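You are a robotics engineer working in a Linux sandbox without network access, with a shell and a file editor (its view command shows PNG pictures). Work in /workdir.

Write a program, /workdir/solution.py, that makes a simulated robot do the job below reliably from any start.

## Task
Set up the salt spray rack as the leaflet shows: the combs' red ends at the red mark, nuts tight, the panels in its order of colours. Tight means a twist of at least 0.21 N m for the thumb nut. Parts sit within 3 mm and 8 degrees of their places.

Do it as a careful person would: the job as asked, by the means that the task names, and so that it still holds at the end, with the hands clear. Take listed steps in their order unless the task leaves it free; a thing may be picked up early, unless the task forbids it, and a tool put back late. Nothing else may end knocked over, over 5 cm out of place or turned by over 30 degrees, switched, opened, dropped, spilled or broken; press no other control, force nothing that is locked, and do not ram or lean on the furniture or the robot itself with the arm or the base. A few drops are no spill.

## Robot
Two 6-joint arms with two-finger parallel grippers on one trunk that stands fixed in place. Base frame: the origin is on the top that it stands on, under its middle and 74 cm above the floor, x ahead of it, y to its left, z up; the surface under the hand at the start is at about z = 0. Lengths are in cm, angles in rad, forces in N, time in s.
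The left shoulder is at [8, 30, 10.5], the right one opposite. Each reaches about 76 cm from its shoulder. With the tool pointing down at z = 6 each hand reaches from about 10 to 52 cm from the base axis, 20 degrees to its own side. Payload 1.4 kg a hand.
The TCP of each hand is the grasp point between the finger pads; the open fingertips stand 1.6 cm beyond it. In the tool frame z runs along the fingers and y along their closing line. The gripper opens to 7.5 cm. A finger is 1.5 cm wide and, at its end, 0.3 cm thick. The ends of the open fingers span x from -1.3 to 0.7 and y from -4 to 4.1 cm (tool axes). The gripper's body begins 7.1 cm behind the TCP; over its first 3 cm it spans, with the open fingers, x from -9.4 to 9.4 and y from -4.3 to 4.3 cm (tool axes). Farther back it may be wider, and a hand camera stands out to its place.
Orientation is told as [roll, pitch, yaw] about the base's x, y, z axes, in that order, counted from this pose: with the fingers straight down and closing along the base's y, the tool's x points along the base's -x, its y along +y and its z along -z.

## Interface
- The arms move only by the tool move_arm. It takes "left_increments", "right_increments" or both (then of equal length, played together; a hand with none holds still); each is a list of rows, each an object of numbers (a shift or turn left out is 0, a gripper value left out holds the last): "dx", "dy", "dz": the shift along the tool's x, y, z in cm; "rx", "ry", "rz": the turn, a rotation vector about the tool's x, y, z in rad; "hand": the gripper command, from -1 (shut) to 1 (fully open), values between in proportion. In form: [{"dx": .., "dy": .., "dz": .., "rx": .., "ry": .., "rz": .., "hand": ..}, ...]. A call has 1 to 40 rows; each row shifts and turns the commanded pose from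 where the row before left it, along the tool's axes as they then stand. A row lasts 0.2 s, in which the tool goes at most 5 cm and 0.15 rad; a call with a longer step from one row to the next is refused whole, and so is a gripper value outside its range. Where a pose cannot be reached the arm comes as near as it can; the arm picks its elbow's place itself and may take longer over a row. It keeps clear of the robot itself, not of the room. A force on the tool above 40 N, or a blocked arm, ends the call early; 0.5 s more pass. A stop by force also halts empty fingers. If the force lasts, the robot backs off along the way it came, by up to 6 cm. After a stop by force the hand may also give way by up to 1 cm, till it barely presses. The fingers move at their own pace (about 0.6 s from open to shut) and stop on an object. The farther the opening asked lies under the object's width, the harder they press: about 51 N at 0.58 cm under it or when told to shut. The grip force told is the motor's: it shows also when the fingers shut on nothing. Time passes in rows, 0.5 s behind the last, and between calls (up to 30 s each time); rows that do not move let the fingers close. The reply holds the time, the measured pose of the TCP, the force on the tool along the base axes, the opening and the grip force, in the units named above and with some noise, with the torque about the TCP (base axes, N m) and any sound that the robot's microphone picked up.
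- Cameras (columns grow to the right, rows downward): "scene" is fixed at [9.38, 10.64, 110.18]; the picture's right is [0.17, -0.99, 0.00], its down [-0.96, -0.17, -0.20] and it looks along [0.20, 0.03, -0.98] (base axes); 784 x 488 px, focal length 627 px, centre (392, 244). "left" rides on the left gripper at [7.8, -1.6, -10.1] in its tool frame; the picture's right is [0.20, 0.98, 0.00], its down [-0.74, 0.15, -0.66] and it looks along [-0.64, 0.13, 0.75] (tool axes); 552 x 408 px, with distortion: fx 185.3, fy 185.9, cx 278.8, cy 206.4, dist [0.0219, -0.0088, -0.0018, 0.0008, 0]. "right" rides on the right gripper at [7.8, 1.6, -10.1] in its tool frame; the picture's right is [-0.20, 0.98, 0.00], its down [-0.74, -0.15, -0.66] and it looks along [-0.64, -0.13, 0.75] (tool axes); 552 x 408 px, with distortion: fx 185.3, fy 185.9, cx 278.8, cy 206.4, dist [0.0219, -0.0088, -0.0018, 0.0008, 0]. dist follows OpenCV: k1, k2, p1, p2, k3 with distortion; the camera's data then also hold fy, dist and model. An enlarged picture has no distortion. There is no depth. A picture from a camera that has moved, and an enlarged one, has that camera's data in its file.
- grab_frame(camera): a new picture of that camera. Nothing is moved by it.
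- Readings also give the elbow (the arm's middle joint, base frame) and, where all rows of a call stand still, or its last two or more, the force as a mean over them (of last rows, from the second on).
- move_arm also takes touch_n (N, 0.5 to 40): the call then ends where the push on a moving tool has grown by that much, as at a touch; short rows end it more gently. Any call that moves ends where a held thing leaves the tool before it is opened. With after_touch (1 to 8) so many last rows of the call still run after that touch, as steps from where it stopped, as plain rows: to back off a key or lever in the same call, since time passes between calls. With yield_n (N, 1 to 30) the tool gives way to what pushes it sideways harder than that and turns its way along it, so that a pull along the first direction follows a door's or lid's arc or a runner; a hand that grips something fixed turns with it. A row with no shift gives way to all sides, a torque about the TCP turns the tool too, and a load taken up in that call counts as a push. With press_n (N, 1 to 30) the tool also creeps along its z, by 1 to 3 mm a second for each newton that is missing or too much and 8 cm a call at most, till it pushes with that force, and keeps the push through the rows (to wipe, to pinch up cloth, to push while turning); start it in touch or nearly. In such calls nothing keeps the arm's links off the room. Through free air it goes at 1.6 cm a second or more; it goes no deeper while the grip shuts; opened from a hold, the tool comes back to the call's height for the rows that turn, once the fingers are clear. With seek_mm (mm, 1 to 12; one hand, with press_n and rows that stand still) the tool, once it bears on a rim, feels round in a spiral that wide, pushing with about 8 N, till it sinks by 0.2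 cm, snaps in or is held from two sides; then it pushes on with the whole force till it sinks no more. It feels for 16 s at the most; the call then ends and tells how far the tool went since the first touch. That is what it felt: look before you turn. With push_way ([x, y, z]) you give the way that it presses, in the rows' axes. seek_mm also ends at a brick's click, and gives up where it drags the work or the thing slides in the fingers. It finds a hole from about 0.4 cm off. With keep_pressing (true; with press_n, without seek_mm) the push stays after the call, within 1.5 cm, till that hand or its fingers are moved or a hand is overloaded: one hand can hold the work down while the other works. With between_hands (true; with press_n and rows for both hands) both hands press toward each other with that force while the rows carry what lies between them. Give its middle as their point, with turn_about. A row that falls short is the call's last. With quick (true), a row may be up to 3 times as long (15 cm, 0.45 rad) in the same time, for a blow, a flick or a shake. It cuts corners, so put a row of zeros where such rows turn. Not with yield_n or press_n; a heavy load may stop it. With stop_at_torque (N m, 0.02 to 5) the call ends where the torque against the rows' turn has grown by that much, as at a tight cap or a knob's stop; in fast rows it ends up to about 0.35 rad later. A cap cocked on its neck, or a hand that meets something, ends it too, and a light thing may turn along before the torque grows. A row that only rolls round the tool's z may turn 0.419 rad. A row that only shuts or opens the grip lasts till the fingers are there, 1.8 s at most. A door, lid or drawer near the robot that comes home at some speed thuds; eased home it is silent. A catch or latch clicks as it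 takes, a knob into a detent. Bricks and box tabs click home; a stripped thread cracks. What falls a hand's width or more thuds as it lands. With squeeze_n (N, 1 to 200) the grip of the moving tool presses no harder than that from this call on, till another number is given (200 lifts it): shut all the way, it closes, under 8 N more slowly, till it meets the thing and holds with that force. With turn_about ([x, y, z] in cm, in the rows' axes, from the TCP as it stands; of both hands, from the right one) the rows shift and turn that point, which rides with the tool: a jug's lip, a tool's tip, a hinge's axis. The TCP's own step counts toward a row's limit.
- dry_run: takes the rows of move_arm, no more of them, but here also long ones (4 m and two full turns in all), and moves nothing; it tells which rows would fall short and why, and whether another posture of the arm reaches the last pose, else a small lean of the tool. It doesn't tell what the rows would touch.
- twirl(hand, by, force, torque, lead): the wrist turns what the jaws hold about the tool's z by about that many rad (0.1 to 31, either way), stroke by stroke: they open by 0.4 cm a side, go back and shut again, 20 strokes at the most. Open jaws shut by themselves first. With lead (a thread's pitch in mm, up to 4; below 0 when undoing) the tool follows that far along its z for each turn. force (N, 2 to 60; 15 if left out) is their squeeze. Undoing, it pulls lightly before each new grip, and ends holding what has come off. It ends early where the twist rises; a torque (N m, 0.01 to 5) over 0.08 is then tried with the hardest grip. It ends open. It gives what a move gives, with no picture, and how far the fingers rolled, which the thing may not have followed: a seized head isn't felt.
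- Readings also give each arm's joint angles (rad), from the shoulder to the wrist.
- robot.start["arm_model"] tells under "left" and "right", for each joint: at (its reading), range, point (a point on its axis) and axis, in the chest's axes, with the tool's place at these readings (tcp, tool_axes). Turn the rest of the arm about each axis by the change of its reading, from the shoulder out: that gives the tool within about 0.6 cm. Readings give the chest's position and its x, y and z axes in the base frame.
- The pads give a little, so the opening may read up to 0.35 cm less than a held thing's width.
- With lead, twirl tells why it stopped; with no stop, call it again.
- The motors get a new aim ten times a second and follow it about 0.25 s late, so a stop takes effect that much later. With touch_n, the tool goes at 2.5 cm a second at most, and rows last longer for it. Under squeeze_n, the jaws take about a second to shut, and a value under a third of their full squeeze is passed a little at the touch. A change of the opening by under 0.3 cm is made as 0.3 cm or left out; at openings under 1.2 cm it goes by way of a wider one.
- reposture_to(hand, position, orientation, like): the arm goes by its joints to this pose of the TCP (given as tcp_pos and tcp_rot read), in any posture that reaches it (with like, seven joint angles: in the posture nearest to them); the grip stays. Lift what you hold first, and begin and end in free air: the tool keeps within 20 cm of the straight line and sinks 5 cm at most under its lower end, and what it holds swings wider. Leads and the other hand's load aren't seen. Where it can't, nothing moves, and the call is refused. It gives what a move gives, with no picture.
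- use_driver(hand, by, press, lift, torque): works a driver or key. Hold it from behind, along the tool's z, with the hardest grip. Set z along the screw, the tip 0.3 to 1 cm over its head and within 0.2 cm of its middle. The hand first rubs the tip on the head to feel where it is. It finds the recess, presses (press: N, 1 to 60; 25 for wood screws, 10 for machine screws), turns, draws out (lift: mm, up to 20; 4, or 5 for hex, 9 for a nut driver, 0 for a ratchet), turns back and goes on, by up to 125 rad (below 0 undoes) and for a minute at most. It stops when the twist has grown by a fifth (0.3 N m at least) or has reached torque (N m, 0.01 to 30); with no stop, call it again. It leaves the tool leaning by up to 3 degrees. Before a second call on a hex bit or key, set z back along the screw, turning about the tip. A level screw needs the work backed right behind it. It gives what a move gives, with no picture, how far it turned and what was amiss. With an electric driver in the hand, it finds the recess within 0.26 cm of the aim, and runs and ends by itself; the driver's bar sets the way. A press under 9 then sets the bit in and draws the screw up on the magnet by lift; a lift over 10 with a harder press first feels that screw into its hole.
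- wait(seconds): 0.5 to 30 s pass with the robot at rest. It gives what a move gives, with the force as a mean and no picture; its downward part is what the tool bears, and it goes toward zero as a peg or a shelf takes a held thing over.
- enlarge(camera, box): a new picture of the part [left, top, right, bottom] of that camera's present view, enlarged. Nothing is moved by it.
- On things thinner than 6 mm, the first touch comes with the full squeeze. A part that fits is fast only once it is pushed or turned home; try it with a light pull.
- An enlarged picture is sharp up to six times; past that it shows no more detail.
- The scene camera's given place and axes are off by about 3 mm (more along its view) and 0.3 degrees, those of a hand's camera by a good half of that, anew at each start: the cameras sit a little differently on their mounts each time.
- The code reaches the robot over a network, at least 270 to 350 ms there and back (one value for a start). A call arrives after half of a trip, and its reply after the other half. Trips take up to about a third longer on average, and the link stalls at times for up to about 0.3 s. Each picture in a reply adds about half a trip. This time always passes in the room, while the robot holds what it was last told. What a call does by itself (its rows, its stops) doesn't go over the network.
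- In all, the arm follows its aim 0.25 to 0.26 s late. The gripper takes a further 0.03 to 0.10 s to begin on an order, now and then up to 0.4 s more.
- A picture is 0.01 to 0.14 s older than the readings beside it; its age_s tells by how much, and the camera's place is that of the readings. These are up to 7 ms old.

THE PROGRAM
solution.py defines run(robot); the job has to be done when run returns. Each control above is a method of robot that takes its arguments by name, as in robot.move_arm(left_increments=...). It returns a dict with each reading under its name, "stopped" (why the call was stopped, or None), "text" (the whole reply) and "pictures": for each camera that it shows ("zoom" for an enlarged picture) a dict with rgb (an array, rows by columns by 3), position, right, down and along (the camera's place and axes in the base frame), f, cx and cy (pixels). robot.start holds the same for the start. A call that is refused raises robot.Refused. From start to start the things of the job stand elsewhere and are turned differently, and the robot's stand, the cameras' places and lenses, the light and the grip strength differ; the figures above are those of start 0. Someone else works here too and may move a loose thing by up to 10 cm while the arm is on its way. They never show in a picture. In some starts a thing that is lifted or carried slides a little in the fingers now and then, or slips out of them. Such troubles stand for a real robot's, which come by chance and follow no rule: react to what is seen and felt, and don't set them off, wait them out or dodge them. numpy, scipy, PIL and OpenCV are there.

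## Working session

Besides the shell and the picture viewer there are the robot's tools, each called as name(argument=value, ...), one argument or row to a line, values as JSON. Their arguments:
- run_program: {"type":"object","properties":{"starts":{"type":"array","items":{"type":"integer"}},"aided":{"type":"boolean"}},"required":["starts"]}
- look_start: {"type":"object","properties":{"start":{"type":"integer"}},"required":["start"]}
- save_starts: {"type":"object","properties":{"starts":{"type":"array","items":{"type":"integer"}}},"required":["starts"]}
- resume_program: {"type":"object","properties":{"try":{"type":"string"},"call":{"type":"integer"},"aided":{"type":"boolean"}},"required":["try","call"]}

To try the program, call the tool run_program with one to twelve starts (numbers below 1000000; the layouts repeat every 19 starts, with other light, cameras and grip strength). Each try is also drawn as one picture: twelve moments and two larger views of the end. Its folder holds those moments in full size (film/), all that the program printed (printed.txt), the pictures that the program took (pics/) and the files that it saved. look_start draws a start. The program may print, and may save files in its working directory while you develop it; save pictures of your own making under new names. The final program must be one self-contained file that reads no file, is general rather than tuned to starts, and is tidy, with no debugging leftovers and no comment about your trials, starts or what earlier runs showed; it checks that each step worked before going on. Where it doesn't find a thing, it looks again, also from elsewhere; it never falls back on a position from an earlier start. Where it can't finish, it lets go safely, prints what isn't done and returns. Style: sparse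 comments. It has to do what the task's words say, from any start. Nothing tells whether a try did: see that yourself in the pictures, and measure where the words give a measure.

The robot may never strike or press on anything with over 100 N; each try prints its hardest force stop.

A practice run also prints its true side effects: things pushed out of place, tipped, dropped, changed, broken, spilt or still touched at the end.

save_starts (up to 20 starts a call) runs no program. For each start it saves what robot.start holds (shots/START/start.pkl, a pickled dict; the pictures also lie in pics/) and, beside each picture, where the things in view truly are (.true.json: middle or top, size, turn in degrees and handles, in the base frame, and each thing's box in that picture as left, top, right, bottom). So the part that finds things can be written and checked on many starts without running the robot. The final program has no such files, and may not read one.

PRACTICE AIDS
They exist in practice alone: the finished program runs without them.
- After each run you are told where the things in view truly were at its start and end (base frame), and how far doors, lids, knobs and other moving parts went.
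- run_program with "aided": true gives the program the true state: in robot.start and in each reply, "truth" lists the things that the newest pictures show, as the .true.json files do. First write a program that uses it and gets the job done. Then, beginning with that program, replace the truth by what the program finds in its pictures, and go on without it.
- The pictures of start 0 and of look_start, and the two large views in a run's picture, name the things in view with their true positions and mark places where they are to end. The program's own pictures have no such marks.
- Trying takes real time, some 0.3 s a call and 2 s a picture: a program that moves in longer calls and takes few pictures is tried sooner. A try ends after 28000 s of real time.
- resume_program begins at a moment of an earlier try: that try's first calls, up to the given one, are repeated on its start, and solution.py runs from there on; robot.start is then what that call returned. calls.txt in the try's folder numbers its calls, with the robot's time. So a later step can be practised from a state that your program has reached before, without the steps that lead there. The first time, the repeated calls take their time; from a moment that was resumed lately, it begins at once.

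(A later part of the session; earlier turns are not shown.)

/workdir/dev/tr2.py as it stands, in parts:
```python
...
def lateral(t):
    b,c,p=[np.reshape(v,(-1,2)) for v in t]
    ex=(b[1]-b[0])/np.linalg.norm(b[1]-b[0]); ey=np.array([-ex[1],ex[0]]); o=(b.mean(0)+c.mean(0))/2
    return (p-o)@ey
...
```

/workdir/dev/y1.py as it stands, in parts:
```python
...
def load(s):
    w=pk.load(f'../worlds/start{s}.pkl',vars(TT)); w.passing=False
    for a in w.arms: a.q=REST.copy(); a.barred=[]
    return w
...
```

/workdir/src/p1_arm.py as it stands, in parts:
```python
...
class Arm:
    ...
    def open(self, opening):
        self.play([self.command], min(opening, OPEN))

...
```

run_program(
  starts=[56,57,58,59,61,62,64,65,66,67,68,72],
)

```text
start 56: the program ran to its end; ended at 2809 s after 1722 calls; force stops 0; side effects: none; picture: runs/049_start56/film.png
truly, at the start (base frame, cm): rack base middle [30.5, 26.6, 2.5], turned -87.0 degrees; slotted comb middle [43.7, 47.2, 1.6], turned 91.0 degrees; clamp bar middle [3.7, 11.1, 0.5], turned -161.0 degrees; slotted comb middle [48.9, 9.7, 1.6], turned -96.0 degrees; clamp bar middle [18.2, 17.3, 0.5], turned 4.0 degrees; silver test panel middle [18.1, 57.7, 5.6], turned -60.0 degrees; red test panel middle [12.0, 68.0, 5.6], turned -60.0 degrees; gold test panel middle [22.2, 50.8, 5.6], turned -60.0 degrees; blue test panel middle [14.0, 64.6, 5.6], turned -60.0 degrees; black test panel middle [20.0, 54.5, 5.6], turned -60.0 degrees; green test panel middle [16.1, 61.1, 5.6], turned -60.0 degrees; fog cylinder middle [16.2, 37.9, 5.0], turned 4.0 degrees; fog funnel middle [9.9, 13.4, 3.9], turned 128.0 degrees; fog cylinder middle [31.0, -0.2, 5.0], turned 4.0 degrees; fog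 funnel middle [17.3, -19.4, 3.9], turned 87.0 degrees; thumb nut middle [23.2, 0.4, 0.8], turned -62.0 degrees
truly, at the end (base frame, cm): rack base middle [30.3, 26.4, 2.5], turned -86.0 degrees; slotted comb middle [28.8, 26.4, 3.0], turned -87.0 degrees; clamp bar middle [27.4, 12.5, 2.9], turned -86.0 degrees; slotted comb middle [24.4, 26.1, 3.0], turned -86.0 degrees; clamp bar middle [25.7, 40.0, 2.9], turned 93.0 degrees; silver test panel middle [26.3, 34.4, 6.8], turned -86.0 degrees; red test panel middle [26.3, 30.9, 6.8], turned -86.0 degrees; gold test panel middle [26.6, 27.4, 6.8], turned -86.0 degrees; blue test panel middle [26.8, 23.9, 6.8], turned -86.0 degrees; black test panel middle [27.0, 20.4, 6.8], turned -86.0 degrees; green test panel middle [27.2, 16.9, 6.8], turned -86.0 degrees; fog cylinder middle [35.8, 19.2, 6.4], turned -76.0 degrees; fog funnel middle [35.0, 34.3, 11.0], turned 157.0 degrees; fog cylinder middle [35.0, 34.3, 6.4], turned 97.0 degrees; fog funnel middle [35.8, 19.2, 11.0], turned -165.0 degrees; thumb nut middle [25.7, 40.0, 4.2], turned -46.0 degrees
trying anew: the left arm was stopped: stopped in row 7 (left hand): the held thing left the tool; the commanded pose is now the measured one
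the comb has left the hand
trying anew: no clear way for the right arm
trying anew: no clear way for the right arm
trying anew: no clear way for the right arm
trying anew: the left arm was stopped: stopped in row 7 (left hand): the held thing left the tool; the commanded pose is now the measured one
the bar has left the hand
trying anew: the left arm was stopped: stopped in row 8 (left hand): the held thing left the tool; the commanded pose is now the measured one
the silver panel has left the hand
the red panel does not sit well
the blue panel does not sit well
the red panel does not sit well
the black panel does not sit well
the blue panel does not sit well
the red panel does not sit well
the black panel does not sit well
the blue panel does not sit well
the blue panel does not sit well
the red panel does not sit well
the blue panel does not sit well
the red panel does not sit well
the red panel does not sit well
the black panel does not sit well
the rack is set up

start 57: the program ran to its end; ended at 2047 s after 1306 calls; force stops 0; side effects: none; picture: runs/049_start57/film.png
truly, at the start (base frame, cm): rack base middle [27.7, 18.2, 2.5], turned -94.0 degrees; slotted comb middle [46.6, 37.8, 1.6], turned -103.0 degrees; clamp bar middle [34.9, -20.7, 0.5], turned 171.0 degrees; slotted comb middle [43.9, -2.0, 1.6], turned -90.0 degrees; clamp bar middle [6.5, -9.2, 0.5], turned 108.0 degrees; silver test panel middle [21.2, 47.1, 5.6], turned -61.0 degrees; red test panel middle [15.3, 57.6, 5.6], turned -61.0 degrees; gold test panel middle [25.1, 40.2, 5.6], turned -61.0 degrees; blue test panel middle [17.3, 54.1, 5.6], turned -61.0 degrees; black test panel middle [23.0, 43.9, 5.6], turned -61.0 degrees; green test panel middle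 [19.2, 50.6, 5.6], turned -61.0 degrees; fog cylinder middle [16.8, -8.6, 5.0], turned 79.0 degrees; fog funnel middle [37.3, -7.1, 4.7], turned 45.0 degrees; fog cylinder middle [25.6, -15.8, 5.0], turned 75.0 degrees; fog funnel middle [31.6, -30.7, 3.9], turned -169.0 degrees; thumb nut middle [23.7, -4.1, 0.8], turned -50.0 degrees
truly, at the end (base frame, cm): rack base middle [27.6, 18.3, 2.5], turned -94.0 degrees; slotted comb middle [26.1, 18.4, 3.0], turned -94.0 degrees; clamp bar middle [22.9, 4.7, 2.9], turned 86.0 degrees; slotted comb middle [21.8, 18.8, 3.0], turned -94.0 degrees; clamp bar middle [24.9, 32.3, 2.9], turned -95.0 degrees; silver test panel middle [24.6, 26.7, 6.8], turned -94.0 degrees; red test panel middle [24.3, 23.2, 6.8], turned -94.0 degrees; gold test panel middle [24.0, 19.7, 6.8], turned -94.0 degrees; blue test panel middle [23.7, 16.2, 6.8], turned -94.0 degrees; black test panel middle [23.5, 12.7, 6.8], turned -94.0 degrees; green test panel middle [23.3, 9.2, 6.8], turned -94.0 degrees; fog cylinder middle [33.3, 25.3, 6.4], turned 156.0 degrees; fog funnel middle [33.3, 25.3, 11.0], turned -32.0 degrees; fog cylinder middle [32.1, 10.4, 6.4], turned 100.0 degrees; fog funnel middle [32.1, 10.4, 11.0], turned 10.0 degrees; thumb nut middle [24.9, 32.3, 4.2], turned 169.0 degrees
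trying anew: the bar is not where it was
trying anew: the fingers do not get round the cylinder
trying anew: the cylinder does not go into its place
the rack is set up

start 58: the program ran to its end; ended at 2097 s after 1300 calls; force stops 0; side effects: none; picture: runs/049_start58/film.png
truly, at the start (base frame, cm): rack base middle [31.1, 11.8, 2.5], turned -89.0 degrees; slotted comb middle [44.5, 28.6, 1.6], turned -81.0 degrees; slotted comb middle [49.4, -9.3, 1.6], turned -90.0 degrees; clamp bar middle [19.4, -23.6, 0.5], turned 121.0 degrees; silver test panel middle [30.8, 40.1, 5.6], turned -106.0 degrees; red test panel middle [34.1, 51.6, 5.6], turned -106.0 degrees; gold test panel middle [28.6, 32.4, 5.6], turned -106.0 degrees; blue test panel middle [33.0, 47.8, 5.6], turned -106.0 degrees; black test panel middle [29.8, 36.5, 5.6], turned -106.0 degrees; green test panel middle [31.9, 43.9, 5.6], turned -106.0 degrees; fog cylinder middle [39.8, -14.8, 5.0], turned -120.0 degrees; fog funnel middle [21.0, -12.4, 3.9], turned -113.0 degrees; fog cylinder middle [44.2, -22.8, 5.0], turned -71.0 degrees; fog funnel middle [32.1, -21.6, 3.9], turned 85.0 degrees; thumb nut middle [26.3, -33.8, 0.8], turned -25.0 degrees; thumb nut middle [16.1, -30.7, 0.8], turned -20.0 degrees
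truly, at the end (base frame, cm): rack base middle [31.4, 11.4, 2.5], turned -91.0 degrees; slotted comb middle [29.9, 11.5, 3.0], turned -91.0 degrees; clamp bar middle [27.9, 25.3, 2.9], turned 89.0 degrees; slotted comb middle [25.5, 11.6, 3.0], turned -91.0 degrees; clamp bar middle [27.5, -2.2, 2.9], turned 89.0 degrees; silver test panel middle [27.9, 19.6, 6.8], turned -91.0 degrees; red test panel middle [27.8, 16.1, 6.8], turned -91.0 degrees; gold test panel middle [27.7, 12.6, 6.8], turned -91.0 degrees; blue test panel middle [27.6, 9.1, 6.8], turned -91.0 degrees; black test panel middle [27.4, 5.6, 6.8], turned -91.0 degrees; green test panel middle [27.6, 2.1, 6.8], turned -91.0 degrees; fog cylinder middle [36.7, 18.9, 6.4], turned -121.0 degrees; fog funnel middle [36.7, 18.9, 11.0], turned -34.0 degrees; fog cylinder middle [36.5, 3.9, 6.4], turned -61.0 degrees; fog funnel middle [36.5, 3.9, 11.0], turned -121.0 degrees; thumb nut middle [27.9, 25.3, 4.2], turned 83.0 degrees
trying anew: the fingers missed the bar
trying anew: the bar is not where it was
trying anew: the nut is not where it was
trying anew: the cylinder does not go into its place
the rack is set up

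start 59: the program ran to its end; ended at 1798 s after 1090 calls; force stops 0; side effects: none; picture: runs/049_start59/film.png
truly, at the start (base frame, cm): rack base middle [33.5, 31.0, 2.5], turned -89.0 degrees; slotted comb middle [48.4, 43.5, 1.6], turned -90.0 degrees; clamp bar middle [31.3, 8.1, 0.5], turned 1.0 degrees; slotted comb middle [51.7, 20.5, 1.6], turned -89.0 degrees; clamp bar middle [44.5, 6.3, 0.5], turned -53.0 degrees; silver test panel middle [19.7, 59.1, 5.6], turned -65.0 degrees; red test panel middle [14.7, 70.0, 5.6], turned -65.0 degrees; gold test panel middle [23.1, 51.8, 5.6], turned -65.0 degrees; blue test panel middle [16.4, 66.4, 5.6], turned -65.0 degrees; black test panel middle [21.3, 55.8, 5.6], turned -65.0 degrees; green test panel middle [18.1, 62.7, 5.6], turned -65.0 degrees; fog cylinder middle [18.7, 23.7, 5.0], turned 48.0 degrees; fog funnel middle [22.9, 3.2, 3.9], turned 136.0 degrees; fog cylinder middle [22.2, -15.2, 5.0], turned 80.0 degrees; fog funnel middle [39.6, -4.3, 2.0], turned 135.0 degrees; thumb nut middle [1.4, 13.2, 0.8], turned 77.0 degrees
truly, at the end (base frame, cm): rack base middle [33.5, 31.0, 2.5], turned -89.0 degrees; slotted comb middle [32.0, 31.0, 3.0], turned -89.0 degrees; clamp bar middle [29.6, 44.7, 2.9], turned 90.0 degrees; slotted comb middle [27.6, 30.9, 3.0], turned -89.0 degrees; clamp bar middle [30.0, 17.2, 2.9], turned -90.0 degrees; silver test panel middle [29.7, 39.1, 6.8], turned -89.0 degrees; red test panel middle [29.7, 35.6, 6.8], turned -89.0 degrees; gold test panel middle [29.8, 32.1, 6.8], turned -89.0 degrees; blue test panel middle [29.8, 28.6, 6.8], turned -89.0 degrees; black test panel middle [30.0, 25.1, 6.8], turned -89.0 degrees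; green test panel middle [30.1, 21.6, 6.8], turned -89.0 degrees; fog cylinder middle [38.5, 38.5, 6.4], turned 63.0 degrees; fog funnel middle [38.7, 23.5, 11.1], turned -59.0 degrees; fog cylinder middle [38.7, 23.5, 6.4], turned 140.0 degrees; fog funnel middle [38.5, 38.5, 11.1], turned -15.0 degrees; thumb nut middle [29.6, 44.7, 4.2], turned 6.0 degrees
the red panel does not sit well
the red panel does not sit well
the rack is set up

start 61: the program ran to its end; ended at 2438 s after 1624 calls; force stops 0; side effects: none; picture: runs/049_start61/film.png
truly, at the start (base frame, cm): rack base middle [31.1, 21.8, 2.5], turned -89.0 degrees; slotted comb middle [45.7, 44.0, 1.6], turned -79.0 degrees; clamp bar middle [27.8, -31.6, 0.5], turned 45.0 degrees; slotted comb middle [43.5, 7.3, 1.6], turned -89.0 degrees; clamp bar middle [34.7, -7.8, 0.5], turned 92.0 degrees; silver test panel middle [27.9, 53.1, 5.6], turned -70.0 degrees; red test panel middle [23.8, 64.4, 5.6], turned -70.0 degrees; gold test panel middle [30.7, 45.6, 5.6], turned -70.0 degrees; blue test panel middle [25.2, 60.6, 5.6], turned -70.0 degrees; black test panel middle [29.2, 49.6, 5.6], turned -70.0 degrees; green test panel middle [26.6, 56.8, 5.6], turned -70.0 degrees; fog cylinder middle [33.9, -0.2, 5.0], turned 18.0 degrees; fog funnel middle [21.9, -0.8, 3.9], turned -82.0 degrees; fog cylinder middle [54.3, -4.4, 5.0], turned 124.0 degrees; fog funnel middle [43.5, -19.7, 3.9], turned -154.0 degrees; thumb nut middle [13.8, -1.6, 0.8], turned 7.0 degrees
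truly, at the end (base frame, cm): rack base middle [31.1, 21.9, 2.5], turned -89.0 degrees; slotted comb middle [29.6, 21.8, 3.0], turned -89.0 degrees; clamp bar middle [27.7, 8.0, 2.9], turned 91.0 degrees; slotted comb middle [25.2, 21.7, 3.0], turned -89.0 degrees; silver test panel middle [31.7, 48.9, 5.6], turned -70.0 degrees; red test panel middle [24.5, 59.6, 5.6], turned -71.0 degrees; gold test panel middle [27.8, 22.9, 6.8], turned -89.0 degrees; blue test panel middle [27.5, 19.4, 6.8], turned -89.0 degrees; black test panel middle [27.7, 15.9, 6.8], turned -89.0 degrees; green test panel middle [27.6, 12.4, 6.8], turned -89.0 degrees; fog cylinder middle [33.9, -0.2, 5.0], turned 18.0 degrees; fog funnel middle [21.9, -0.8, 3.9], turned -82.0 degrees; fog cylinder middle [54.3, -4.4, 5.0], turned 124.0 degrees; fog funnel middle [43.5, -19.7, 3.9], turned -154.0 degrees; thumb nut middle [27.7, 8.0, 4.2], turned 96.0 degrees; funnel stand middle [34.5, -19.5, 2.5], turned -90.0 degrees
arm does not get there
trying anew: the left arm does not get there
trying anew: the left arm does not get there
trying anew: the left arm does not get there
trying anew: the left arm does not get there
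trying anew: the left arm does not get there
trying anew: the left arm does not get there
trying anew: the left arm does not get there
trying anew: the left arm does not get there
trying anew: the left arm does not get there
trying anew: the left arm does not get there
trying anew: the left arm does not get there
trying anew: the left arm does not get there
trying anew: the left arm does not get there
trying anew: the left arm does not get there
trying anew: the left arm does not get there
trying anew: the left arm does not get there
trying anew: the left arm does not get there
trying anew: the left arm does not get there
trying anew: the left arm does not get there
trying anew: the left arm does not get there
trying anew: the left arm does not get there
trying anew: the left arm does not get there
trying anew: the left arm does not get there
trying anew: the left arm does not get there
trying anew: the left arm does not get there
trying anew: the left arm does not get there
trying anew: the left arm does not get there
trying anew: the left arm does not get there
trying anew: the left arm does not get there
trying anew: the left arm does not get there
trying anew: the left arm does not get there
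trying anew: the left arm does not get there
trying anew: the left arm does not get there
trying anew: the left arm does not get there
trying anew: the left arm does not get there
trying anew: the left arm does not get there
trying anew: the left arm does not get there
trying anew: the left arm does not get there
trying anew: the left arm does not get there
trying anew: the left arm does not get there
trying anew: the left arm does not get there
trying anew: the left arm does not get there
trying anew: the left arm does not get there
trying anew: the left arm does not get there
trying anew: the left arm does not get there
trying anew: the left arm does not get there
trying anew: the left arm does not get there
trying anew: the left arm does not get there
trying anew: the left arm does not get there
trying anew: the left arm does not get there
trying anew: the left arm does not get there
trying anew: the left arm does not get there
giving up: the red panel could not be put in its place
not done: funnel, funnel, cylinder, cylinder, silver panel, gold panel, red panel

start 62: the program ran to its end; ended at 2223 s after 1308 calls; force stops 0; side effects: none; picture: runs/049_start62/film.png
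truly, at the start (base frame, cm): rack base middle [33.4, 31.8, 2.5], turned -89.0 degrees; slotted comb middle [44.5, 47.5, 1.6], turned -90.0 degrees; clamp bar middle [56.0, 6.3, 0.5], turned -149.0 degrees; slotted comb middle [44.5, 12.5, 1.6], turned -90.0 degrees; clamp bar middle [15.6, 7.6, 0.5], turned -100.0 degrees; silver test panel middle [31.8, 63.2, 5.6], turned -96.0 degrees; red test panel middle [33.0, 75.2, 5.6], turned -96.0 degrees; gold test panel middle [31.0, 55.3, 5.6], turned -96.0 degrees; blue test panel middle [32.6, 71.2, 5.6], turned -96.0 degrees; black test panel middle [31.4, 59.6, 5.6], turned -96.0 degrees; green test panel middle [32.2, 67.2, 5.6], turned -96.0 degrees; fog cylinder middle [55.7, -8.0, 5.0], turned 90.0 degrees; fog funnel middle [27.6, 7.0, 3.9], turned -125.0 degrees; fog cylinder middle [20.7, -9.7, 5.0], turned 162.0 degrees; fog funnel middle [26.4, -21.4, 3.9], turned -77.0 degrees; thumb nut middle [11.2, -1.1, 0.8], turned 84.0 degrees
truly, at the end (base frame, cm): rack base middle [33.3, 31.9, 2.5], turned -89.0 degrees; slotted comb middle [27.4, 31.8, 3.0], turned -89.0 degrees; clamp bar middle [29.9, 18.1, 2.9], turned -89.0 degrees; slotted comb middle [31.8, 31.8, 3.0], turned -89.0 degrees; clamp bar middle [29.4, 45.7, 2.9], turned -90.0 degrees; silver test panel middle [29.5, 39.9, 6.8], turned -89.0 degrees; red test panel middle [29.6, 36.4, 6.8], turned -89.0 degrees; gold test panel middle [29.6, 32.9, 6.8], turned -89.0 degrees; blue test panel middle [29.7, 29.4, 6.8], turned -89.0 degrees; black test panel middle [29.9, 25.9, 6.8], turned -89.0 degrees; green test panel middle [29.9, 22.4, 6.8], turned -89.0 degrees; fog cylinder middle [38.6, 24.5, 6.4], turned 146.0 degrees; fog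 funnel middle [38.3, 39.5, 11.0], turned -61.0 degrees; fog cylinder middle [38.3, 39.5, 6.4], turned -32.0 degrees; fog funnel middle [38.6, 24.5, 11.0], turned -10.0 degrees; thumb nut middle [29.8, 18.0, 4.2], turned 16.0 degrees
the red panel does not sit well
the blue panel does not sit well
the red panel does not sit well
the rack is set up

start 64: the program ran to its end; ended at 2398 s after 1481 calls; force stops 0; side effects: none; picture: runs/049_start64/film.png
truly, at the start (base frame, cm): rack base middle [22.1, -24.6, 2.5], turned -92.0 degrees; slotted comb middle [42.4, 6.2, 1.6], turned -109.0 degrees; clamp bar middle [44.8, -66.7, 0.5], turned -70.0 degrees; slotted comb middle [46.5, -32.7, 1.6], turned -91.0 degrees; clamp bar middle [11.1, -60.9, 0.5], turned -67.0 degrees; silver test panel middle [28.3, 5.5, 5.6], turned -79.0 degrees; red test panel middle [26.1, 17.3, 5.6], turned -79.0 degrees; gold test panel middle [29.7, -2.3, 5.6], turned -79.0 degrees; blue test panel middle [26.8, 13.4, 5.6], turned -79.0 degrees; black test panel middle [28.9, 1.9, 5.6], turned -79.0 degrees; green test panel middle [27.5, 9.5, 5.6], turned -79.0 degrees; fog cylinder middle [34.5, -47.8, 5.0], turned -109.0 degrees; fog funnel middle [39.3, -35.4, 3.9], turned -97.0 degrees; fog cylinder middle [31.2, -74.1, 5.0], turned -176.0 degrees; fog funnel middle [41.0, -71.7, 1.6], turned -55.0 degrees; thumb nut middle [6.8, -48.8, 0.8], turned 27.0 degrees
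truly, at the end (base frame, cm): rack base middle [21.9, -24.7, 2.5], turned -91.0 degrees; slotted comb middle [16.0, -24.7, 3.0], turned -91.0 degrees; clamp bar middle [17.8, -38.5, 2.9], turned -91.0 degrees; slotted comb middle [20.4, -24.7, 3.0], turned -91.0 degrees; clamp bar middle [18.4, -10.9, 2.9], turned 89.0 degrees; silver test panel middle [18.3, -16.6, 6.8], turned -91.0 degrees; red test panel middle [18.4, -20.1, 6.8], turned -91.0 degrees; gold test panel middle [18.4, -23.6, 6.8], turned -91.0 degrees; blue test panel middle [18.2, -27.1, 6.8], turned -91.0 degrees; black test panel middle [18.1, -30.6, 6.8], turned -91.0 degrees; green test panel middle [18.0, -34.1, 6.8], turned -91.0 degrees; fog cylinder middle [27.2, -17.4, 6.4], turned -111.0 degrees; fog funnel middle [27.2, -17.4, 11.0], turned -81.0 degrees; fog cylinder middle [26.9, -32.4, 6.4], turned -57.0 degrees; fog funnel middle [26.9, -32.4, 11.0], turned 3.0 degrees; thumb nut middle [17.9, -38.5, 4.2], turned -53.0 degrees
trying anew: the left arm was stopped: stopped in row 9 (left hand): the held thing left the tool; the commanded pose is now the measured one
the blue panel has left the hand
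the gold panel does not sit well
the red panel does not sit well
the red panel does not sit well
the red panel does not sit well
the blue panel does not sit well
trying anew: no way to bring the blue panel to its place
the rack is set up

start 65: the program ran to its end; ended at 2064 s after 1244 calls; force stops 0; side effects: none; picture: runs/049_start65/film.png
truly, at the start (base frame, cm): rack base middle [25.6, -20.7, 2.5], turned -106.0 degrees; slotted comb middle [43.3, 3.2, 1.6], turned -95.0 degrees; clamp bar middle [28.7, -69.7, 0.5], turned 97.0 degrees; slotted comb middle [46.8, -41.5, 1.6], turned -99.0 degrees; clamp bar middle [21.6, -49.3, 0.5], turned -178.0 degrees; silver test panel middle [21.3, 8.4, 5.6], turned -125.0 degrees; red test panel middle [28.3, 18.1, 5.6], turned -125.0 degrees; gold test panel middle [16.7, 1.8, 5.6], turned -125.0 degrees; blue test panel middle [26.0, 14.9, 5.6], turned -125.0 degrees; black test panel middle [19.2, 5.4, 5.6], turned -125.0 degrees; green test panel middle [23.6, 11.6, 5.6], turned -125.0 degrees; fog cylinder middle [4.9, -57.4, 5.0], turned 11.0 degrees; fog funnel middle [34.9, -51.7, 3.9], turned 23.0 degrees; fog cylinder middle [14.9, -59.3, 5.0], turned 24.0 degrees; fog funnel middle [41.3, -65.2, 3.9], turned 92.0 degrees; thumb nut middle [33.7, -43.8, 0.8], turned -72.0 degrees
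truly, at the end (base frame, cm): rack base middle [25.7, -20.6, 2.5], turned -106.0 degrees; slotted comb middle [20.0, -19.1, 3.0], turned -106.0 degrees; clamp bar middle [18.4, -32.9, 2.9], turned -105.0 degrees; slotted comb middle [24.2, -20.3, 3.0], turned -106.0 degrees; clamp bar middle [25.8, -6.4, 2.9], turned -105.0 degrees; silver test panel middle [24.4, -11.9, 6.8], turned 74.0 degrees; red test panel middle [23.4, -15.2, 6.8], turned -106.0 degrees; gold test panel middle [22.3, -18.6, 6.8], turned 74.0 degrees; blue test panel middle [21.5, -22.0, 6.8], turned 74.0 degrees; black test panel middle [20.5, -25.4, 6.8], turned 74.0 degrees; green test panel middle [19.7, -28.8, 6.8], turned -106.0 degrees; fog cylinder middle [28.6, -29.2, 6.4], turned 146.0 degrees; fog funnel middle [32.6, -14.7, 11.0], turned -136.0 degrees; fog cylinder middle [32.6, -14.7, 6.4], turned -106.0 degrees; fog funnel middle [28.6, -29.2, 11.0], turned 116.0 degrees; thumb nut middle [25.9, -6.3, 4.2], turned 156.0 degrees
trying anew: no clear way for the left arm
the green panel does not sit well
trying anew: the cylinder is not seen in its place
the rack is set up

start 66: the program ran to its end; ended at 1883 s after 1095 calls; force stops 0; side effects: none; picture: runs/049_start66/film.png
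truly, at the start (base frame, cm): rack base middle [24.8, 32.4, 2.5], turned -92.0 degrees; slotted comb middle [40.7, 47.7, 1.6], turned -91.0 degrees; clamp bar middle [24.1, 3.0, 0.5], turned 94.0 degrees; slotted comb middle [36.9, 10.8, 1.6], turned -91.0 degrees; clamp bar middle [1.6, 15.7, 0.5], turned -75.0 degrees; silver test panel middle [27.2, 61.6, 5.6], turned -83.0 degrees; red test panel middle [25.8, 73.5, 5.6], turned -83.0 degrees; gold test panel middle [28.1, 53.6, 5.6], turned -83.0 degrees; blue test panel middle [26.3, 69.5, 5.6], turned -83.0 degrees; black test panel middle [27.6, 57.9, 5.6], turned -83.0 degrees; green test panel middle [26.8, 65.5, 5.6], turned -83.0 degrees; fog cylinder middle [48.0, -1.9, 5.0], turned 171.0 degrees; fog funnel middle [18.1, -19.5, 3.9], turned -11.0 degrees; fog cylinder middle [39.5, -21.6, 5.0], turned -32.0 degrees; fog funnel middle [28.7, 6.9, 3.9], turned 134.0 degrees; thumb nut middle [12.1, 2.1, 0.8], turned 42.0 degrees
truly, at the end (base frame, cm): rack base middle [24.8, 32.5, 2.5], turned -93.0 degrees; slotted comb middle [18.9, 32.7, 3.0], turned -93.0 degrees; clamp bar middle [21.8, 46.5, 2.9], turned 88.0 degrees; slotted comb middle [23.3, 32.5, 3.0], turned -93.0 degrees; clamp bar middle [20.5, 18.9, 2.9], turned 87.0 degrees; silver test panel middle [21.5, 40.7, 6.8], turned -92.0 degrees; red test panel middle [21.3, 37.2, 6.8], turned 88.0 degrees; gold test panel middle [21.4, 33.7, 6.8], turned -92.0 degrees; blue test panel middle [21.2, 30.2, 6.8], turned -92.0 degrees; black test panel middle [20.9, 26.7, 6.8], turned -92.0 degrees; green test panel middle [21.0, 23.2, 6.8], turned -92.0 degrees; fog cylinder middle [30.2, 39.8, 6.4], turned -120.0 degrees; fog funnel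 middle [29.6, 24.8, 11.0], turned 6.0 degrees; fog cylinder middle [29.6, 24.8, 6.4], turned 42.0 degrees; fog funnel middle [30.2, 39.8, 11.0], turned 90.0 degrees; thumb nut middle [20.5, 18.8, 4.2], turned -9.0 degrees
trying anew: the bar is not where it was
the rack is set up

start 67: the program ran to its end; ended at 2671 s after 1669 calls; force stops 0; side effects: none; picture: runs/049_start67/film.png
truly, at the start (base frame, cm): rack base middle [30.9, -10.6, 2.5], turned -91.0 degrees; slotted comb middle [47.4, -1.1, 1.6], turned -91.0 degrees; clamp bar middle [24.1, -50.0, 0.5], turned -3.0 degrees; slotted comb middle [43.4, -21.7, 1.6], turned -87.0 degrees; clamp bar middle [45.1, -48.6, 0.5], turned 67.0 degrees; silver test panel middle [26.1, 19.5, 5.6], turned -73.0 degrees; red test panel middle [22.5, 31.0, 5.6], turned -73.0 degrees; gold test panel middle [28.5, 11.9, 5.6], turned -73.0 degrees; blue test panel middle [23.7, 27.2, 5.6], turned -73.0 degrees; black test panel middle [27.2, 16.0, 5.6], turned -73.0 degrees; green test panel middle [24.9, 23.3, 5.6], turned -73.0 degrees; fog cylinder middle [14.8, 2.9, 5.0], turned 15.0 degrees; fog funnel middle [22.7, -34.9, 3.9], turned -150.0 degrees; fog cylinder middle [14.2, -59.6, 5.0], turned 164.0 degrees; fog funnel middle [35.5, -58.2, 3.9], turned 49.0 degrees; thumb nut middle [17.2, -44.9, 0.8], turned -37.0 degrees
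truly, at the end (base frame, cm): rack base middle [30.9, -10.7, 2.5], turned -91.0 degrees; slotted comb middle [25.1, -10.6, 3.0], turned -91.0 degrees; clamp bar middle [27.0, -24.3, 2.9], turned 89.0 degrees; slotted comb middle [29.4, -10.6, 3.0], turned -91.0 degrees; clamp bar middle [27.5, 3.2, 2.9], turned 89.0 degrees; silver test panel middle [27.5, -2.5, 6.8], turned -91.0 degrees; red test panel middle [27.4, -6.0, 6.8], turned -91.0 degrees; gold test panel middle [27.3, -9.5, 6.8], turned -91.0 degrees; blue test panel middle [27.4, -13.0, 6.8], turned -91.0 degrees; black test panel middle [27.2, -16.5, 6.8], turned -91.0 degrees; green test panel middle [27.2, -20.0, 6.8], turned -91.0 degrees; fog cylinder middle [36.2, -3.2, 6.4], turned 30.0 degrees; fog funnel middle [36.0, -18.3, 11.0], turned -74.0 degrees; fog cylinder middle [36.0, -18.3, 6.4], turned -44.0 degrees; fog funnel middle [36.2, -3.2, 11.0], turned 120.0 degrees; thumb nut middle [27.5, 3.2, 4.2], turned 11.0 degrees
trying anew: the nut is not where it was
the black panel does not sit well
the gold panel does not sit well
the silver panel does not sit well
the blue panel does not sit well
the green panel does not sit well
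trying anew: the funnel does not go into its place
trying anew: the funnel does not go into its place
the red panel does not sit well
the rack is set up

start 68: the program ran to its end; ended at 1926 s after 1223 calls; force stops 0; side effects: none; picture: runs/049_start68/film.png
truly, at the start (base frame, cm): rack base middle [26.8, -18.6, 2.5], turned -80.0 degrees; slotted comb middle [51.9, -11.0, 1.6], turned -89.0 degrees; clamp bar middle [25.6, -44.0, 0.5], turned 60.0 degrees; slotted comb middle [47.0, -38.9, 1.6], turned -86.0 degrees; clamp bar middle [43.3, -72.7, 0.5], turned -171.0 degrees; silver test panel middle [20.5, 10.2, 5.6], turned -81.0 degrees; red test panel middle [18.5, 22.0, 5.6], turned -81.0 degrees; gold test panel middle [21.8, 2.3, 5.6], turned -81.0 degrees; blue test panel middle [19.2, 18.1, 5.6], turned -81.0 degrees; black test panel middle [21.1, 6.6, 5.6], turned -81.0 degrees; green test panel middle [19.9, 14.1, 5.6], turned -81.0 degrees; fog cylinder middle [40.6, -43.2, 5.0], turned -145.0 degrees; fog funnel middle [27.1, -53.4, 3.9], turned 153.0 degrees; fog cylinder middle [13.2, -50.8, 5.0], turned -168.0 degrees; fog funnel middle [39.3, -72.3, 3.9], turned -57.0 degrees; thumb nut middle [3.5, -50.5, 0.8], turned 148.0 degrees
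truly, at the end (base frame, cm): rack base middle [26.8, -18.7, 2.5], turned -80.0 degrees; slotted comb middle [20.9, -19.6, 3.0], turned -80.0 degrees; clamp bar middle [20.8, -5.8, 2.9], turned 100.0 degrees; slotted comb middle [25.3, -18.9, 3.0], turned -80.0 degrees; clamp bar middle [25.5, -32.8, 2.9], turned -80.0 degrees; silver test panel middle [21.7, -11.3, 6.8], turned -80.0 degrees; red test panel middle [22.3, -14.7, 6.8], turned -80.0 degrees; gold test panel middle [22.8, -18.2, 6.8], turned -80.0 degrees; blue test panel middle [23.7, -21.6, 6.8], turned -80.0 degrees; black test panel middle [24.1, -25.1, 6.8], turned -80.0 degrees; green test panel middle [24.7, -28.5, 6.8], turned -80.0 degrees; fog cylinder middle [33.0, -25.2, 6.4], turned -106.0 degrees; fog funnel middle [30.5, -10.4, 11.1], turned 118.0 degrees; fog cylinder middle [30.5, -10.4, 6.4], turned -53.0 degrees; fog funnel middle [33.0, -25.2, 11.0], turned 14.0 degrees; thumb nut middle [20.8, -5.7, 4.2], turned -171.0 degrees
trying anew: the funnel is not where it was
the rack is set up

start 72: the program ran to its end; ended at 1938 s after 1243 calls; force stops 0; side effects: none; picture: runs/049_start72/film.png
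truly, at the start (base frame, cm): rack base middle [20.1, -5.6, 2.5], turned 88.0 degrees; slotted comb middle [48.0, 7.4, 1.6], turned -87.0 degrees; clamp bar middle [56.1, -44.9, 0.5], turned -51.0 degrees; slotted comb middle [44.5, -17.5, 1.6], turned -90.0 degrees; clamp bar middle [21.5, -26.6, 0.5], turned -121.0 degrees; silver test panel middle [34.1, 23.2, 5.6], turned -81.0 degrees; red test panel middle [32.3, 35.1, 5.6], turned -81.0 degrees; gold test panel middle [35.3, 15.3, 5.6], turned -81.0 degrees; blue test panel middle [32.9, 31.1, 5.6], turned -81.0 degrees; black test panel middle [34.6, 19.6, 5.6], turned -81.0 degrees; green test panel middle [33.5, 27.2, 5.6], turned -81.0 degrees; fog cylinder middle [36.9, 3.5, 5.0], turned -44.0 degrees; fog funnel middle [25.7, -50.9, 3.9], turned 155.0 degrees; fog cylinder middle [36.2, -7.9, 5.0], turned -30.0 degrees; fog funnel middle [37.9, -27.9, 3.9], turned -23.0 degrees; thumb nut middle [21.9, -36.7, 0.8], turned -104.0 degrees
truly, at the end (base frame, cm): rack base middle [19.9, -5.4, 2.5], turned 87.0 degrees; slotted comb middle [25.8, -5.6, 3.0], turned 88.0 degrees; clamp bar middle [24.2, 8.2, 2.9], turned -92.0 degrees; slotted comb middle [21.4, -5.4, 3.0], turned 87.0 degrees; clamp bar middle [22.9, -19.4, 2.9], turned -92.0 degrees; silver test panel middle [23.3, -13.6, 6.8], turned -93.0 degrees; red test panel middle [23.4, -10.1, 6.8], turned -93.0 degrees; gold test panel middle [23.6, -6.6, 6.8], turned -93.0 degrees; blue test panel middle [23.7, -3.1, 6.8], turned -93.0 degrees; black test panel middle [23.9, 0.4, 6.8], turned -93.0 degrees; green test panel middle [24.1, 3.9, 6.8], turned -93.0 degrees; fog cylinder middle [15.1, 2.4, 6.4], turned -61.0 degrees; fog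 funnel middle [15.1, 2.4, 11.1], turned 12.0 degrees; fog cylinder middle [14.4, -12.7, 6.4], turned -33.0 degrees; fog funnel middle [14.4, -12.7, 11.1], turned 41.0 degrees; thumb nut middle [22.9, -19.3, 4.2], turned -166.0 degrees
the black panel does not sit well
the rack is set up
```

```bash
cd /workdir/dev; cmp /tmp/t.py ../solution.py && echo same; cat > tr3.py <<'EOF'
from tr2 import *
T={
56:([25.7,40.0,27.4,12.5],[28.8,26.4,24.4,26.1],[26.3,34.4,26.3,30.9,26.6,27.4,26.8,23.9,27.0,20.4,27.2,16.9]),
57:([24.9,32.3,22.9,4.7],[26.1,18.4,21.8,18.8],[24.6,26.7,24.3,23.2,24.0,19.7,23.7,16.2,23.5,12.7,23.3,9.2]),
58:([27.9,25.3,27.5,-2.2],[29.9,11.5,25.5,11.6],[27.9,19.6,27.8,16.1,27.7,12.6,27.6,9.1,27.4,5.6,27.6,2.1]),
59:([29.6,44.7,30.0,17.2],[32.0,31.0,27.6,30.9],[29.7,39.1,29.7,35.6,29.8,32.1,29.8,28.6,30.0,25.1,30.1,21.6]),
62:([29.4,45.7,29.9,18.1],[27.4,31.8,31.8,31.8],[29.5,39.9,29.6,36.4,29.6,32.9,29.7,29.4,29.9,25.9,29.9,22.4]),
64:([18.4,-10.9,17.8,-38.5],[16.0,-24.7,20.4,-24.7],[18.3,-16.6,18.4,-20.1,18.4,-23.6,18.2,-27.1,18.1,-30.6,18.0,-34.1]),
65:([25.8,-6.4,18.4,-32.9],[20.0,-19.1,24.2,-20.3],[24.4,-11.9,23.4,-15.2,22.3,-18.6,21.5,-22.0,20.5,-25.4,19.7,-28.8]),
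66:([21.8,46.5,20.5,18.9],[18.9,32.7,23.3,32.5],[21.5,40.7,21.3,37.2,21.4,33.7,21.2,30.2,20.9,26.7,21.0,23.2]),
67:([27.5,3.2,27.0,-24.3],[25.1,-10.6,29.4,-10.6],[27.5,-2.5,27.4,-6.0,27.3,-9.5,27.4,-13.0,27.2,-16.5,27.2,-20.0]),
68:([20.8,-5.8,25.5,-32.8],[20.9,-19.6,25.3,-18.9],[21.7,-11.3,22.3,-14.7,22.8,-18.2,23.7,-21.6,24.1,-25.1,24.7,-28.5]),
72:([22.9,-19.4,24.2,8.2],[25.8,-5.6,21.4,-5.4],[23.3,-13.6,23.4,-10.1,23.6,-6.6,23.7,-3.1,23.9,0.4,24.1,3.9])}
for s in T: print(s,lateral(T[s]).round(2))
print(np.mean([lateral(T[s]) for s in T]),np.std([lateral(T[s]) for s in T]))
EOF
python tr3.py; cd ../runs/049_start61; uniq -c printed.txt | head -30; ls; sed -n 1,3p calls.txt | cut -c1-300
```

```text
same
56 [0.23 0.01 0.1  0.08 0.06 0.05]
57 [ 0.08  0.04 -0.01 -0.05 -0.    0.05]
58 [ 0.08  0.03 -0.02 -0.06 -0.21  0.04]
59 [ 0.02 -0.03  0.02 -0.03  0.11  0.16]
62 [ 0.02  0.06 -0.01  0.03  0.17  0.1 ]
64 [-0.03  0.15  0.23  0.1   0.08  0.05]
65 [ 0.12  0.05 -0.1   0.05 -0.    0.14]
66 [-0.   -0.04  0.23  0.19  0.06  0.32]
67 [0.1  0.07 0.03 0.19 0.06 0.12]
68 [-0.04 -0.03 -0.14  0.17 -0.04 -0.03]
72 [-0.1  -0.04 -0.07 -0.01 -0.04 -0.08]
0.0429802945060997 0.0952323778254193
      2 trying anew: the red panel is not where it was
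     58 trying anew: the left arm does not get there
      1 giving up: the red panel could not be put in its place
      1 not done: funnel, funnel, cylinder, cylinder, silver panel, gold panel, red panel
calls.txt
film
film.png
pics
printed.txt
solution.py
1 0.9 s reposture_to
2 1.3 s dry_run
3 4.3 s move_arm
```

View /workdir/runs/049_start61/film.png

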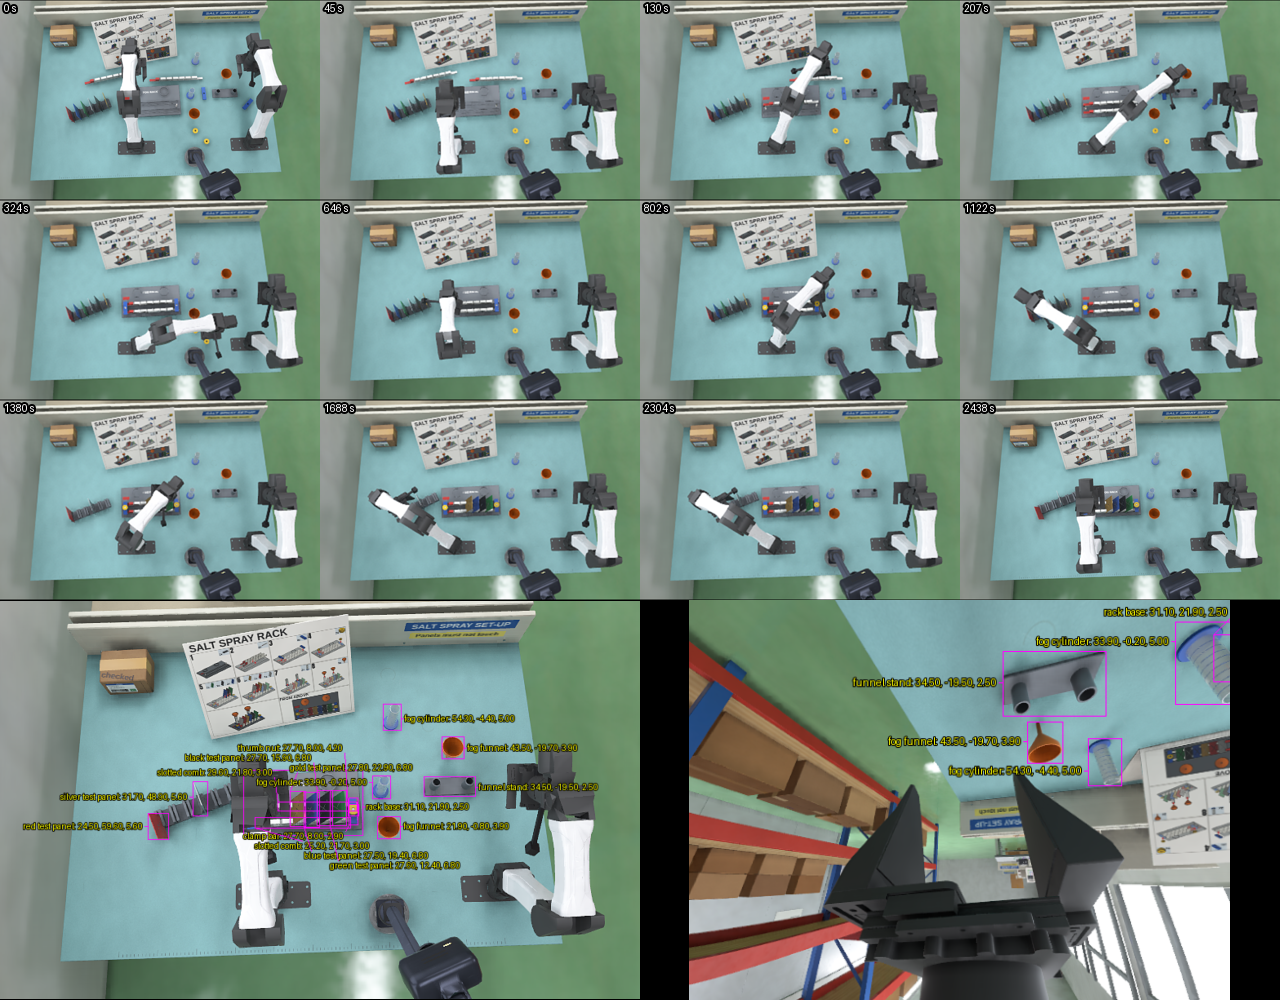

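```bash
cd /workdir/runs/049_start61; awk '$2>1290 && $2<1560' calls.txt | awk '{printf "%s:%s:%s ", $1,int($2),substr($4,1,4)}' | fold -w 200; echo; awk '$2>2000 && $2<2040' calls.txt | awk '{printf "%s:%s:%s ", $1,int($2),substr($4,1,4)}' | fold -w 200; ls film; ls pics | wc -l; ls pics | grep png | sort -n | tail -12 | tr '\n' ' '
```

```text
727:1290:move 728:1292:move 729:1293:move 730:1295:move 731:1296:move 732:1298:move 733:1298:dry_ 734:1300:move 735:1300:dry_ 736:1302:move 737:1304:move 738:1304:enla 739:1306:move 740:1307:enla 741:
1309:move 742:1310:move 743:1311:move 744:1313:move 745:1313:dry_ 746:1315:move 747:1316:enla 748:1318:move 749:1318:dry_ 750:1323:move 751:1323:grab 752:1324:enla 753:1325:dry_ 754:1328:move 755:1328
:enla 756:1329:dry_ 757:1331:move 758:1332:move 759:1334:move 760:1335:move 761:1336:move 762:1337:dry_ 763:1340:move 764:1340:enla 765:1341:dry_ 766:1347:move 767:1347:grab 768:1348:enla 769:1349:dry
_ 770:1352:move 771:1353:enla 772:1355:move 773:1355:dry_ 774:1357:move 775:1357:dry_ 776:1359:move 777:1361:move 778:1361:enla 779:1363:move 780:1365:move 781:1366:move 782:1368:move 783:1369:move 78
4:1370:enla 785:1372:move 786:1373:move 787:1374:move 788:1375:dry_ 789:1377:move 790:1377:enla 791:1380:move 792:1380:dry_ 793:1384:move 794:1385:grab 795:1386:enla 796:1387:move 797:1389:move 798:13
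89:grab 799:1390:enla 800:1392:move 801:1393:dry_ 802:1395:move 803:1396:grab 804:1398:move 805:1398:dry_ 806:1401:move 807:1402:grab 808:1404:move 809:1404:dry_ 810:1410:move 811:1411:grab 812:1415:m
ove 813:1415:dry_ 814:1421:move 815:1421:grab 816:1426:move 817:1427:dry_ 818:1429:move 819:1430:grab 820:1435:move 821:1435:dry_ 822:1438:move 823:1438:grab 824:1439:grab 825:1442:move 826:1442:dry_ 
827:1445:move 828:1446:grab 829:1447:enla 830:1449:move 831:1449:dry_ 832:1454:move 833:1454:grab 834:1455:enla 835:1457:move 836:1457:dry_ 837:1461:move 838:1461:grab 839:1462:enla 840:1464:move 841:
1464:dry_ 842:1467:move 843:1467:grab 844:1468:enla 845:1471:move 846:1471:dry_ 847:1474:move 848:1474:grab 849:1475:enla 850:1476:dry_ 851:1479:move 852:1481:move 853:1481:dry_ 854:1487:move 855:1487
:grab 856:1489:enla 857:1490:dry_ 858:1496:move 859:1497:move 860:1497:dry_ 861:1501:move 862:1502:grab 863:1503:enla 864:1505:move 865:1506:dry_ 866:1511:move 867:1511:grab 868:1512:enla 869:1515:mov
e 870:1515:dry_ 871:1522:move 872:1523:repo 873:1524:dry_ 874:1526:move 875:1527:repo 876:1527:dry_ 877:1529:move 878:1531:repo 879:1531:dry_ 880:1533:move 881:1534:move 882:1536:repo 883:1536:dry_ 88
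4:1538:move 885:1539:repo 886:1540:dry_ 887:1542:move 888:1543:repo 889:1543:dry_ 890:1545:move 891:1546:repo 892:1547:dry_ 893:1549:move 894:1550:move 895:1551:repo 896:1552:dry_ 897:1554:move 898:15
55:repo 899:1555:dry_ 900:1557:move 901:1558:repo 902:1559:dry_ 
1267:2001:move 1268:2002:repo 1269:2003:dry_ 1270:2005:move 1271:2006:move 1272:2007:repo 1273:2008:dry_ 1274:2010:move 1275:2011:repo 1276:2011:dry_ 1277:2014:move 1278:2015:repo 1279:2015:dry_ 1280:
2017:move 1281:2018:repo 1282:2019:dry_ 1283:2021:move 1284:2022:move 1285:2023:repo 1286:2024:dry_ 1287:2026:move 1288:2027:repo 1289:2027:dry_ 1290:2029:move 1291:2030:repo 1292:2031:dry_ 1293:2033:
move 1294:2034:repo 1295:2034:dry_ 1296:2036:move 1297:2038:move 1298:2039:repo 1299:2039:dry_ 00_0s.png
01_45s.png
02_130s.png
03_207s.png
04_324s.png
05_646s.png
06_802s.png
07_1122s.png
08_1380s.png
09_1688s.png
10_2304s.png
11_2438s.png
342
899_left.png 900_zoom.png 904_left.png 905_zoom.png 909_left.png 910_zoom.png 916_right.png 917_zoom.png 923_left.png 924_zoom.png 928_left.png 929_zoom.png 
```

```bash
cd /workdir/runs/049_start61; ls pics | grep png | sort -n | awk -F_ '$1>=760' | tr '\n' ' '; python - <<'EOF'
import cv2,numpy as np,glob
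a=[cv2.imread(f'film/{n}.png') for n in ('07_1122s','08_1380s','09_1688s','10_2304s')]
print(a[0].shape)
h,w=a[0].shape[:2]
c=[cv2.resize(i[int(h*.35):int(h*.85),int(w*.1):int(w*.6)],(600,375)) for i in a]
cv2.imwrite('/workdir/view/s.png',np.vstack([np.hstack(c[:2]),np.hstack(c[2:])]))
EOF
```

```text
760_zoom.png 763_zoom.png 773_zoom.png 776_left.png 777_zoom.png 780_zoom.png 783_zoom.png 797_zoom.png 799_zoom.png 807_zoom.png 811_left.png 812_zoom.png 815_zoom.png 824_zoom.png 827_left.png 828_zoom.png 831_zoom.png 838_zoom.png 844_zoom.png 850_zoom.png 855_left.png 856_zoom.png 859_left.png 860_zoom.png 864_left.png 868_left.png 872_left.png 876_left.png 880_left.png 884_left.png 885_scene.png 889_left.png 890_zoom.png 894_left.png 895_zoom.png 899_left.png 900_zoom.png 904_left.png 905_zoom.png 909_left.png 910_zoom.png 916_right.png 917_zoom.png 923_left.png 924_zoom.png 928_left.png 929_zoom.png (400, 640, 3)
```

View /workdir/view/s.png

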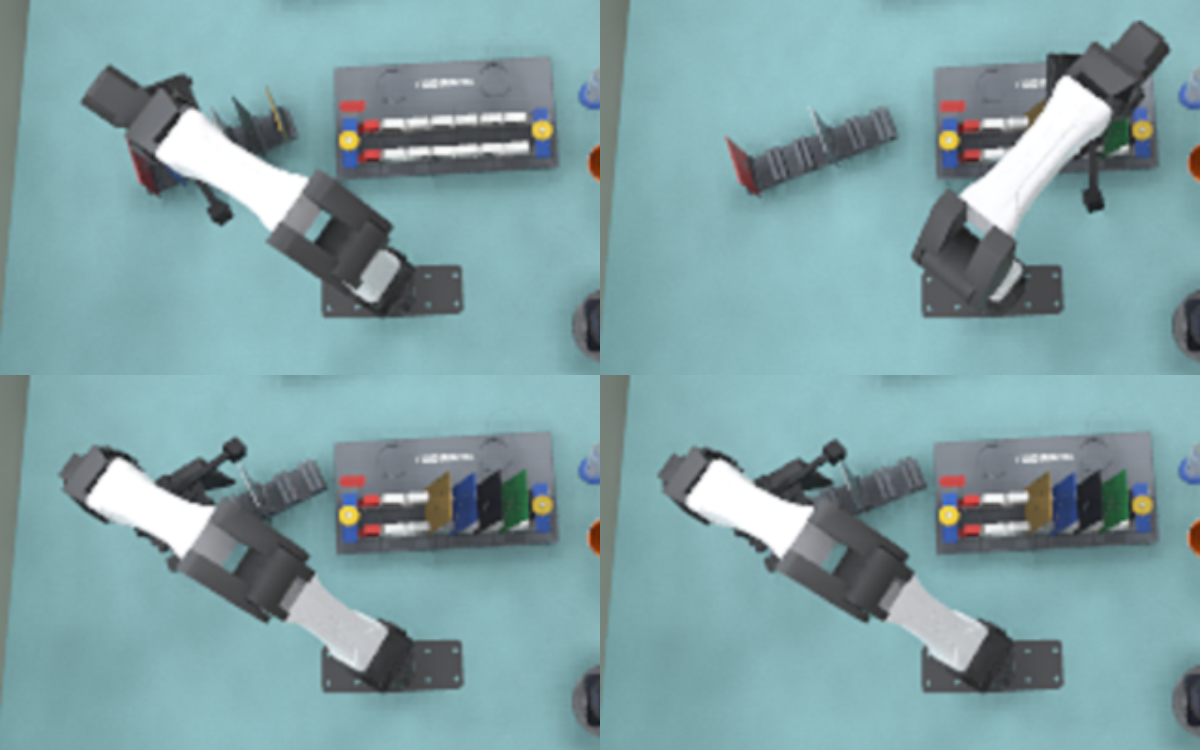

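```bash
cd /workdir/runs/049_start61; python - <<'EOF'
import cv2,numpy as np,glob,json
N=['855_left','856_zoom','859_left','864_left','872_left','880_left','889_left','899_left','904_left','909_left','923_left','928_left']
c=[]
for n in N:
    i=cv2.resize(cv2.imread(f'pics/{n}.png'),(400,296)); cv2.putText(i,n,(4,16),0,0.6,(255,255,0),2); c.append(i)
    d=json.load(open(f'pics/{n}.json')); print(n,np.round(d['position'],1),np.round(d['along'],2))
cv2.imwrite('/workdir/view/s.png',np.vstack([np.hstack(c[k:k+3]) for k in range(0,12,3)]))
EOF
```

```text
855_left [20.1 35.7 23.9] [ 0.82  0.3  -0.49]
856_zoom [20.1 35.8 23.9] [ 0.82  0.3  -0.49]
859_left [20.1 35.8 23.8] [ 0.82  0.3  -0.49]
864_left [22.2 32.7 25.4] [ 0.85  0.34 -0.41]
872_left [35.9 29.8 26. ] [-0.11  0.95 -0.29]
880_left [21.  34.  24.4] [ 0.89  0.38 -0.24]
889_left [38.5 29.7 25.4] [-0.08  0.66 -0.75]
899_left [22.3 17.4 21.1] [ 0.56  0.72 -0.41]
904_left [11.6 24.1 21. ] [ 0.76  0.57 -0.31]
909_left [15.5 29.9 22.6] [ 0.44  0.72 -0.53]
923_left [33.6 37.8 23.6] [ 0.13  0.94 -0.32]
928_left [16.6 52.8 22.3] [ 0.72  0.52 -0.45]
```

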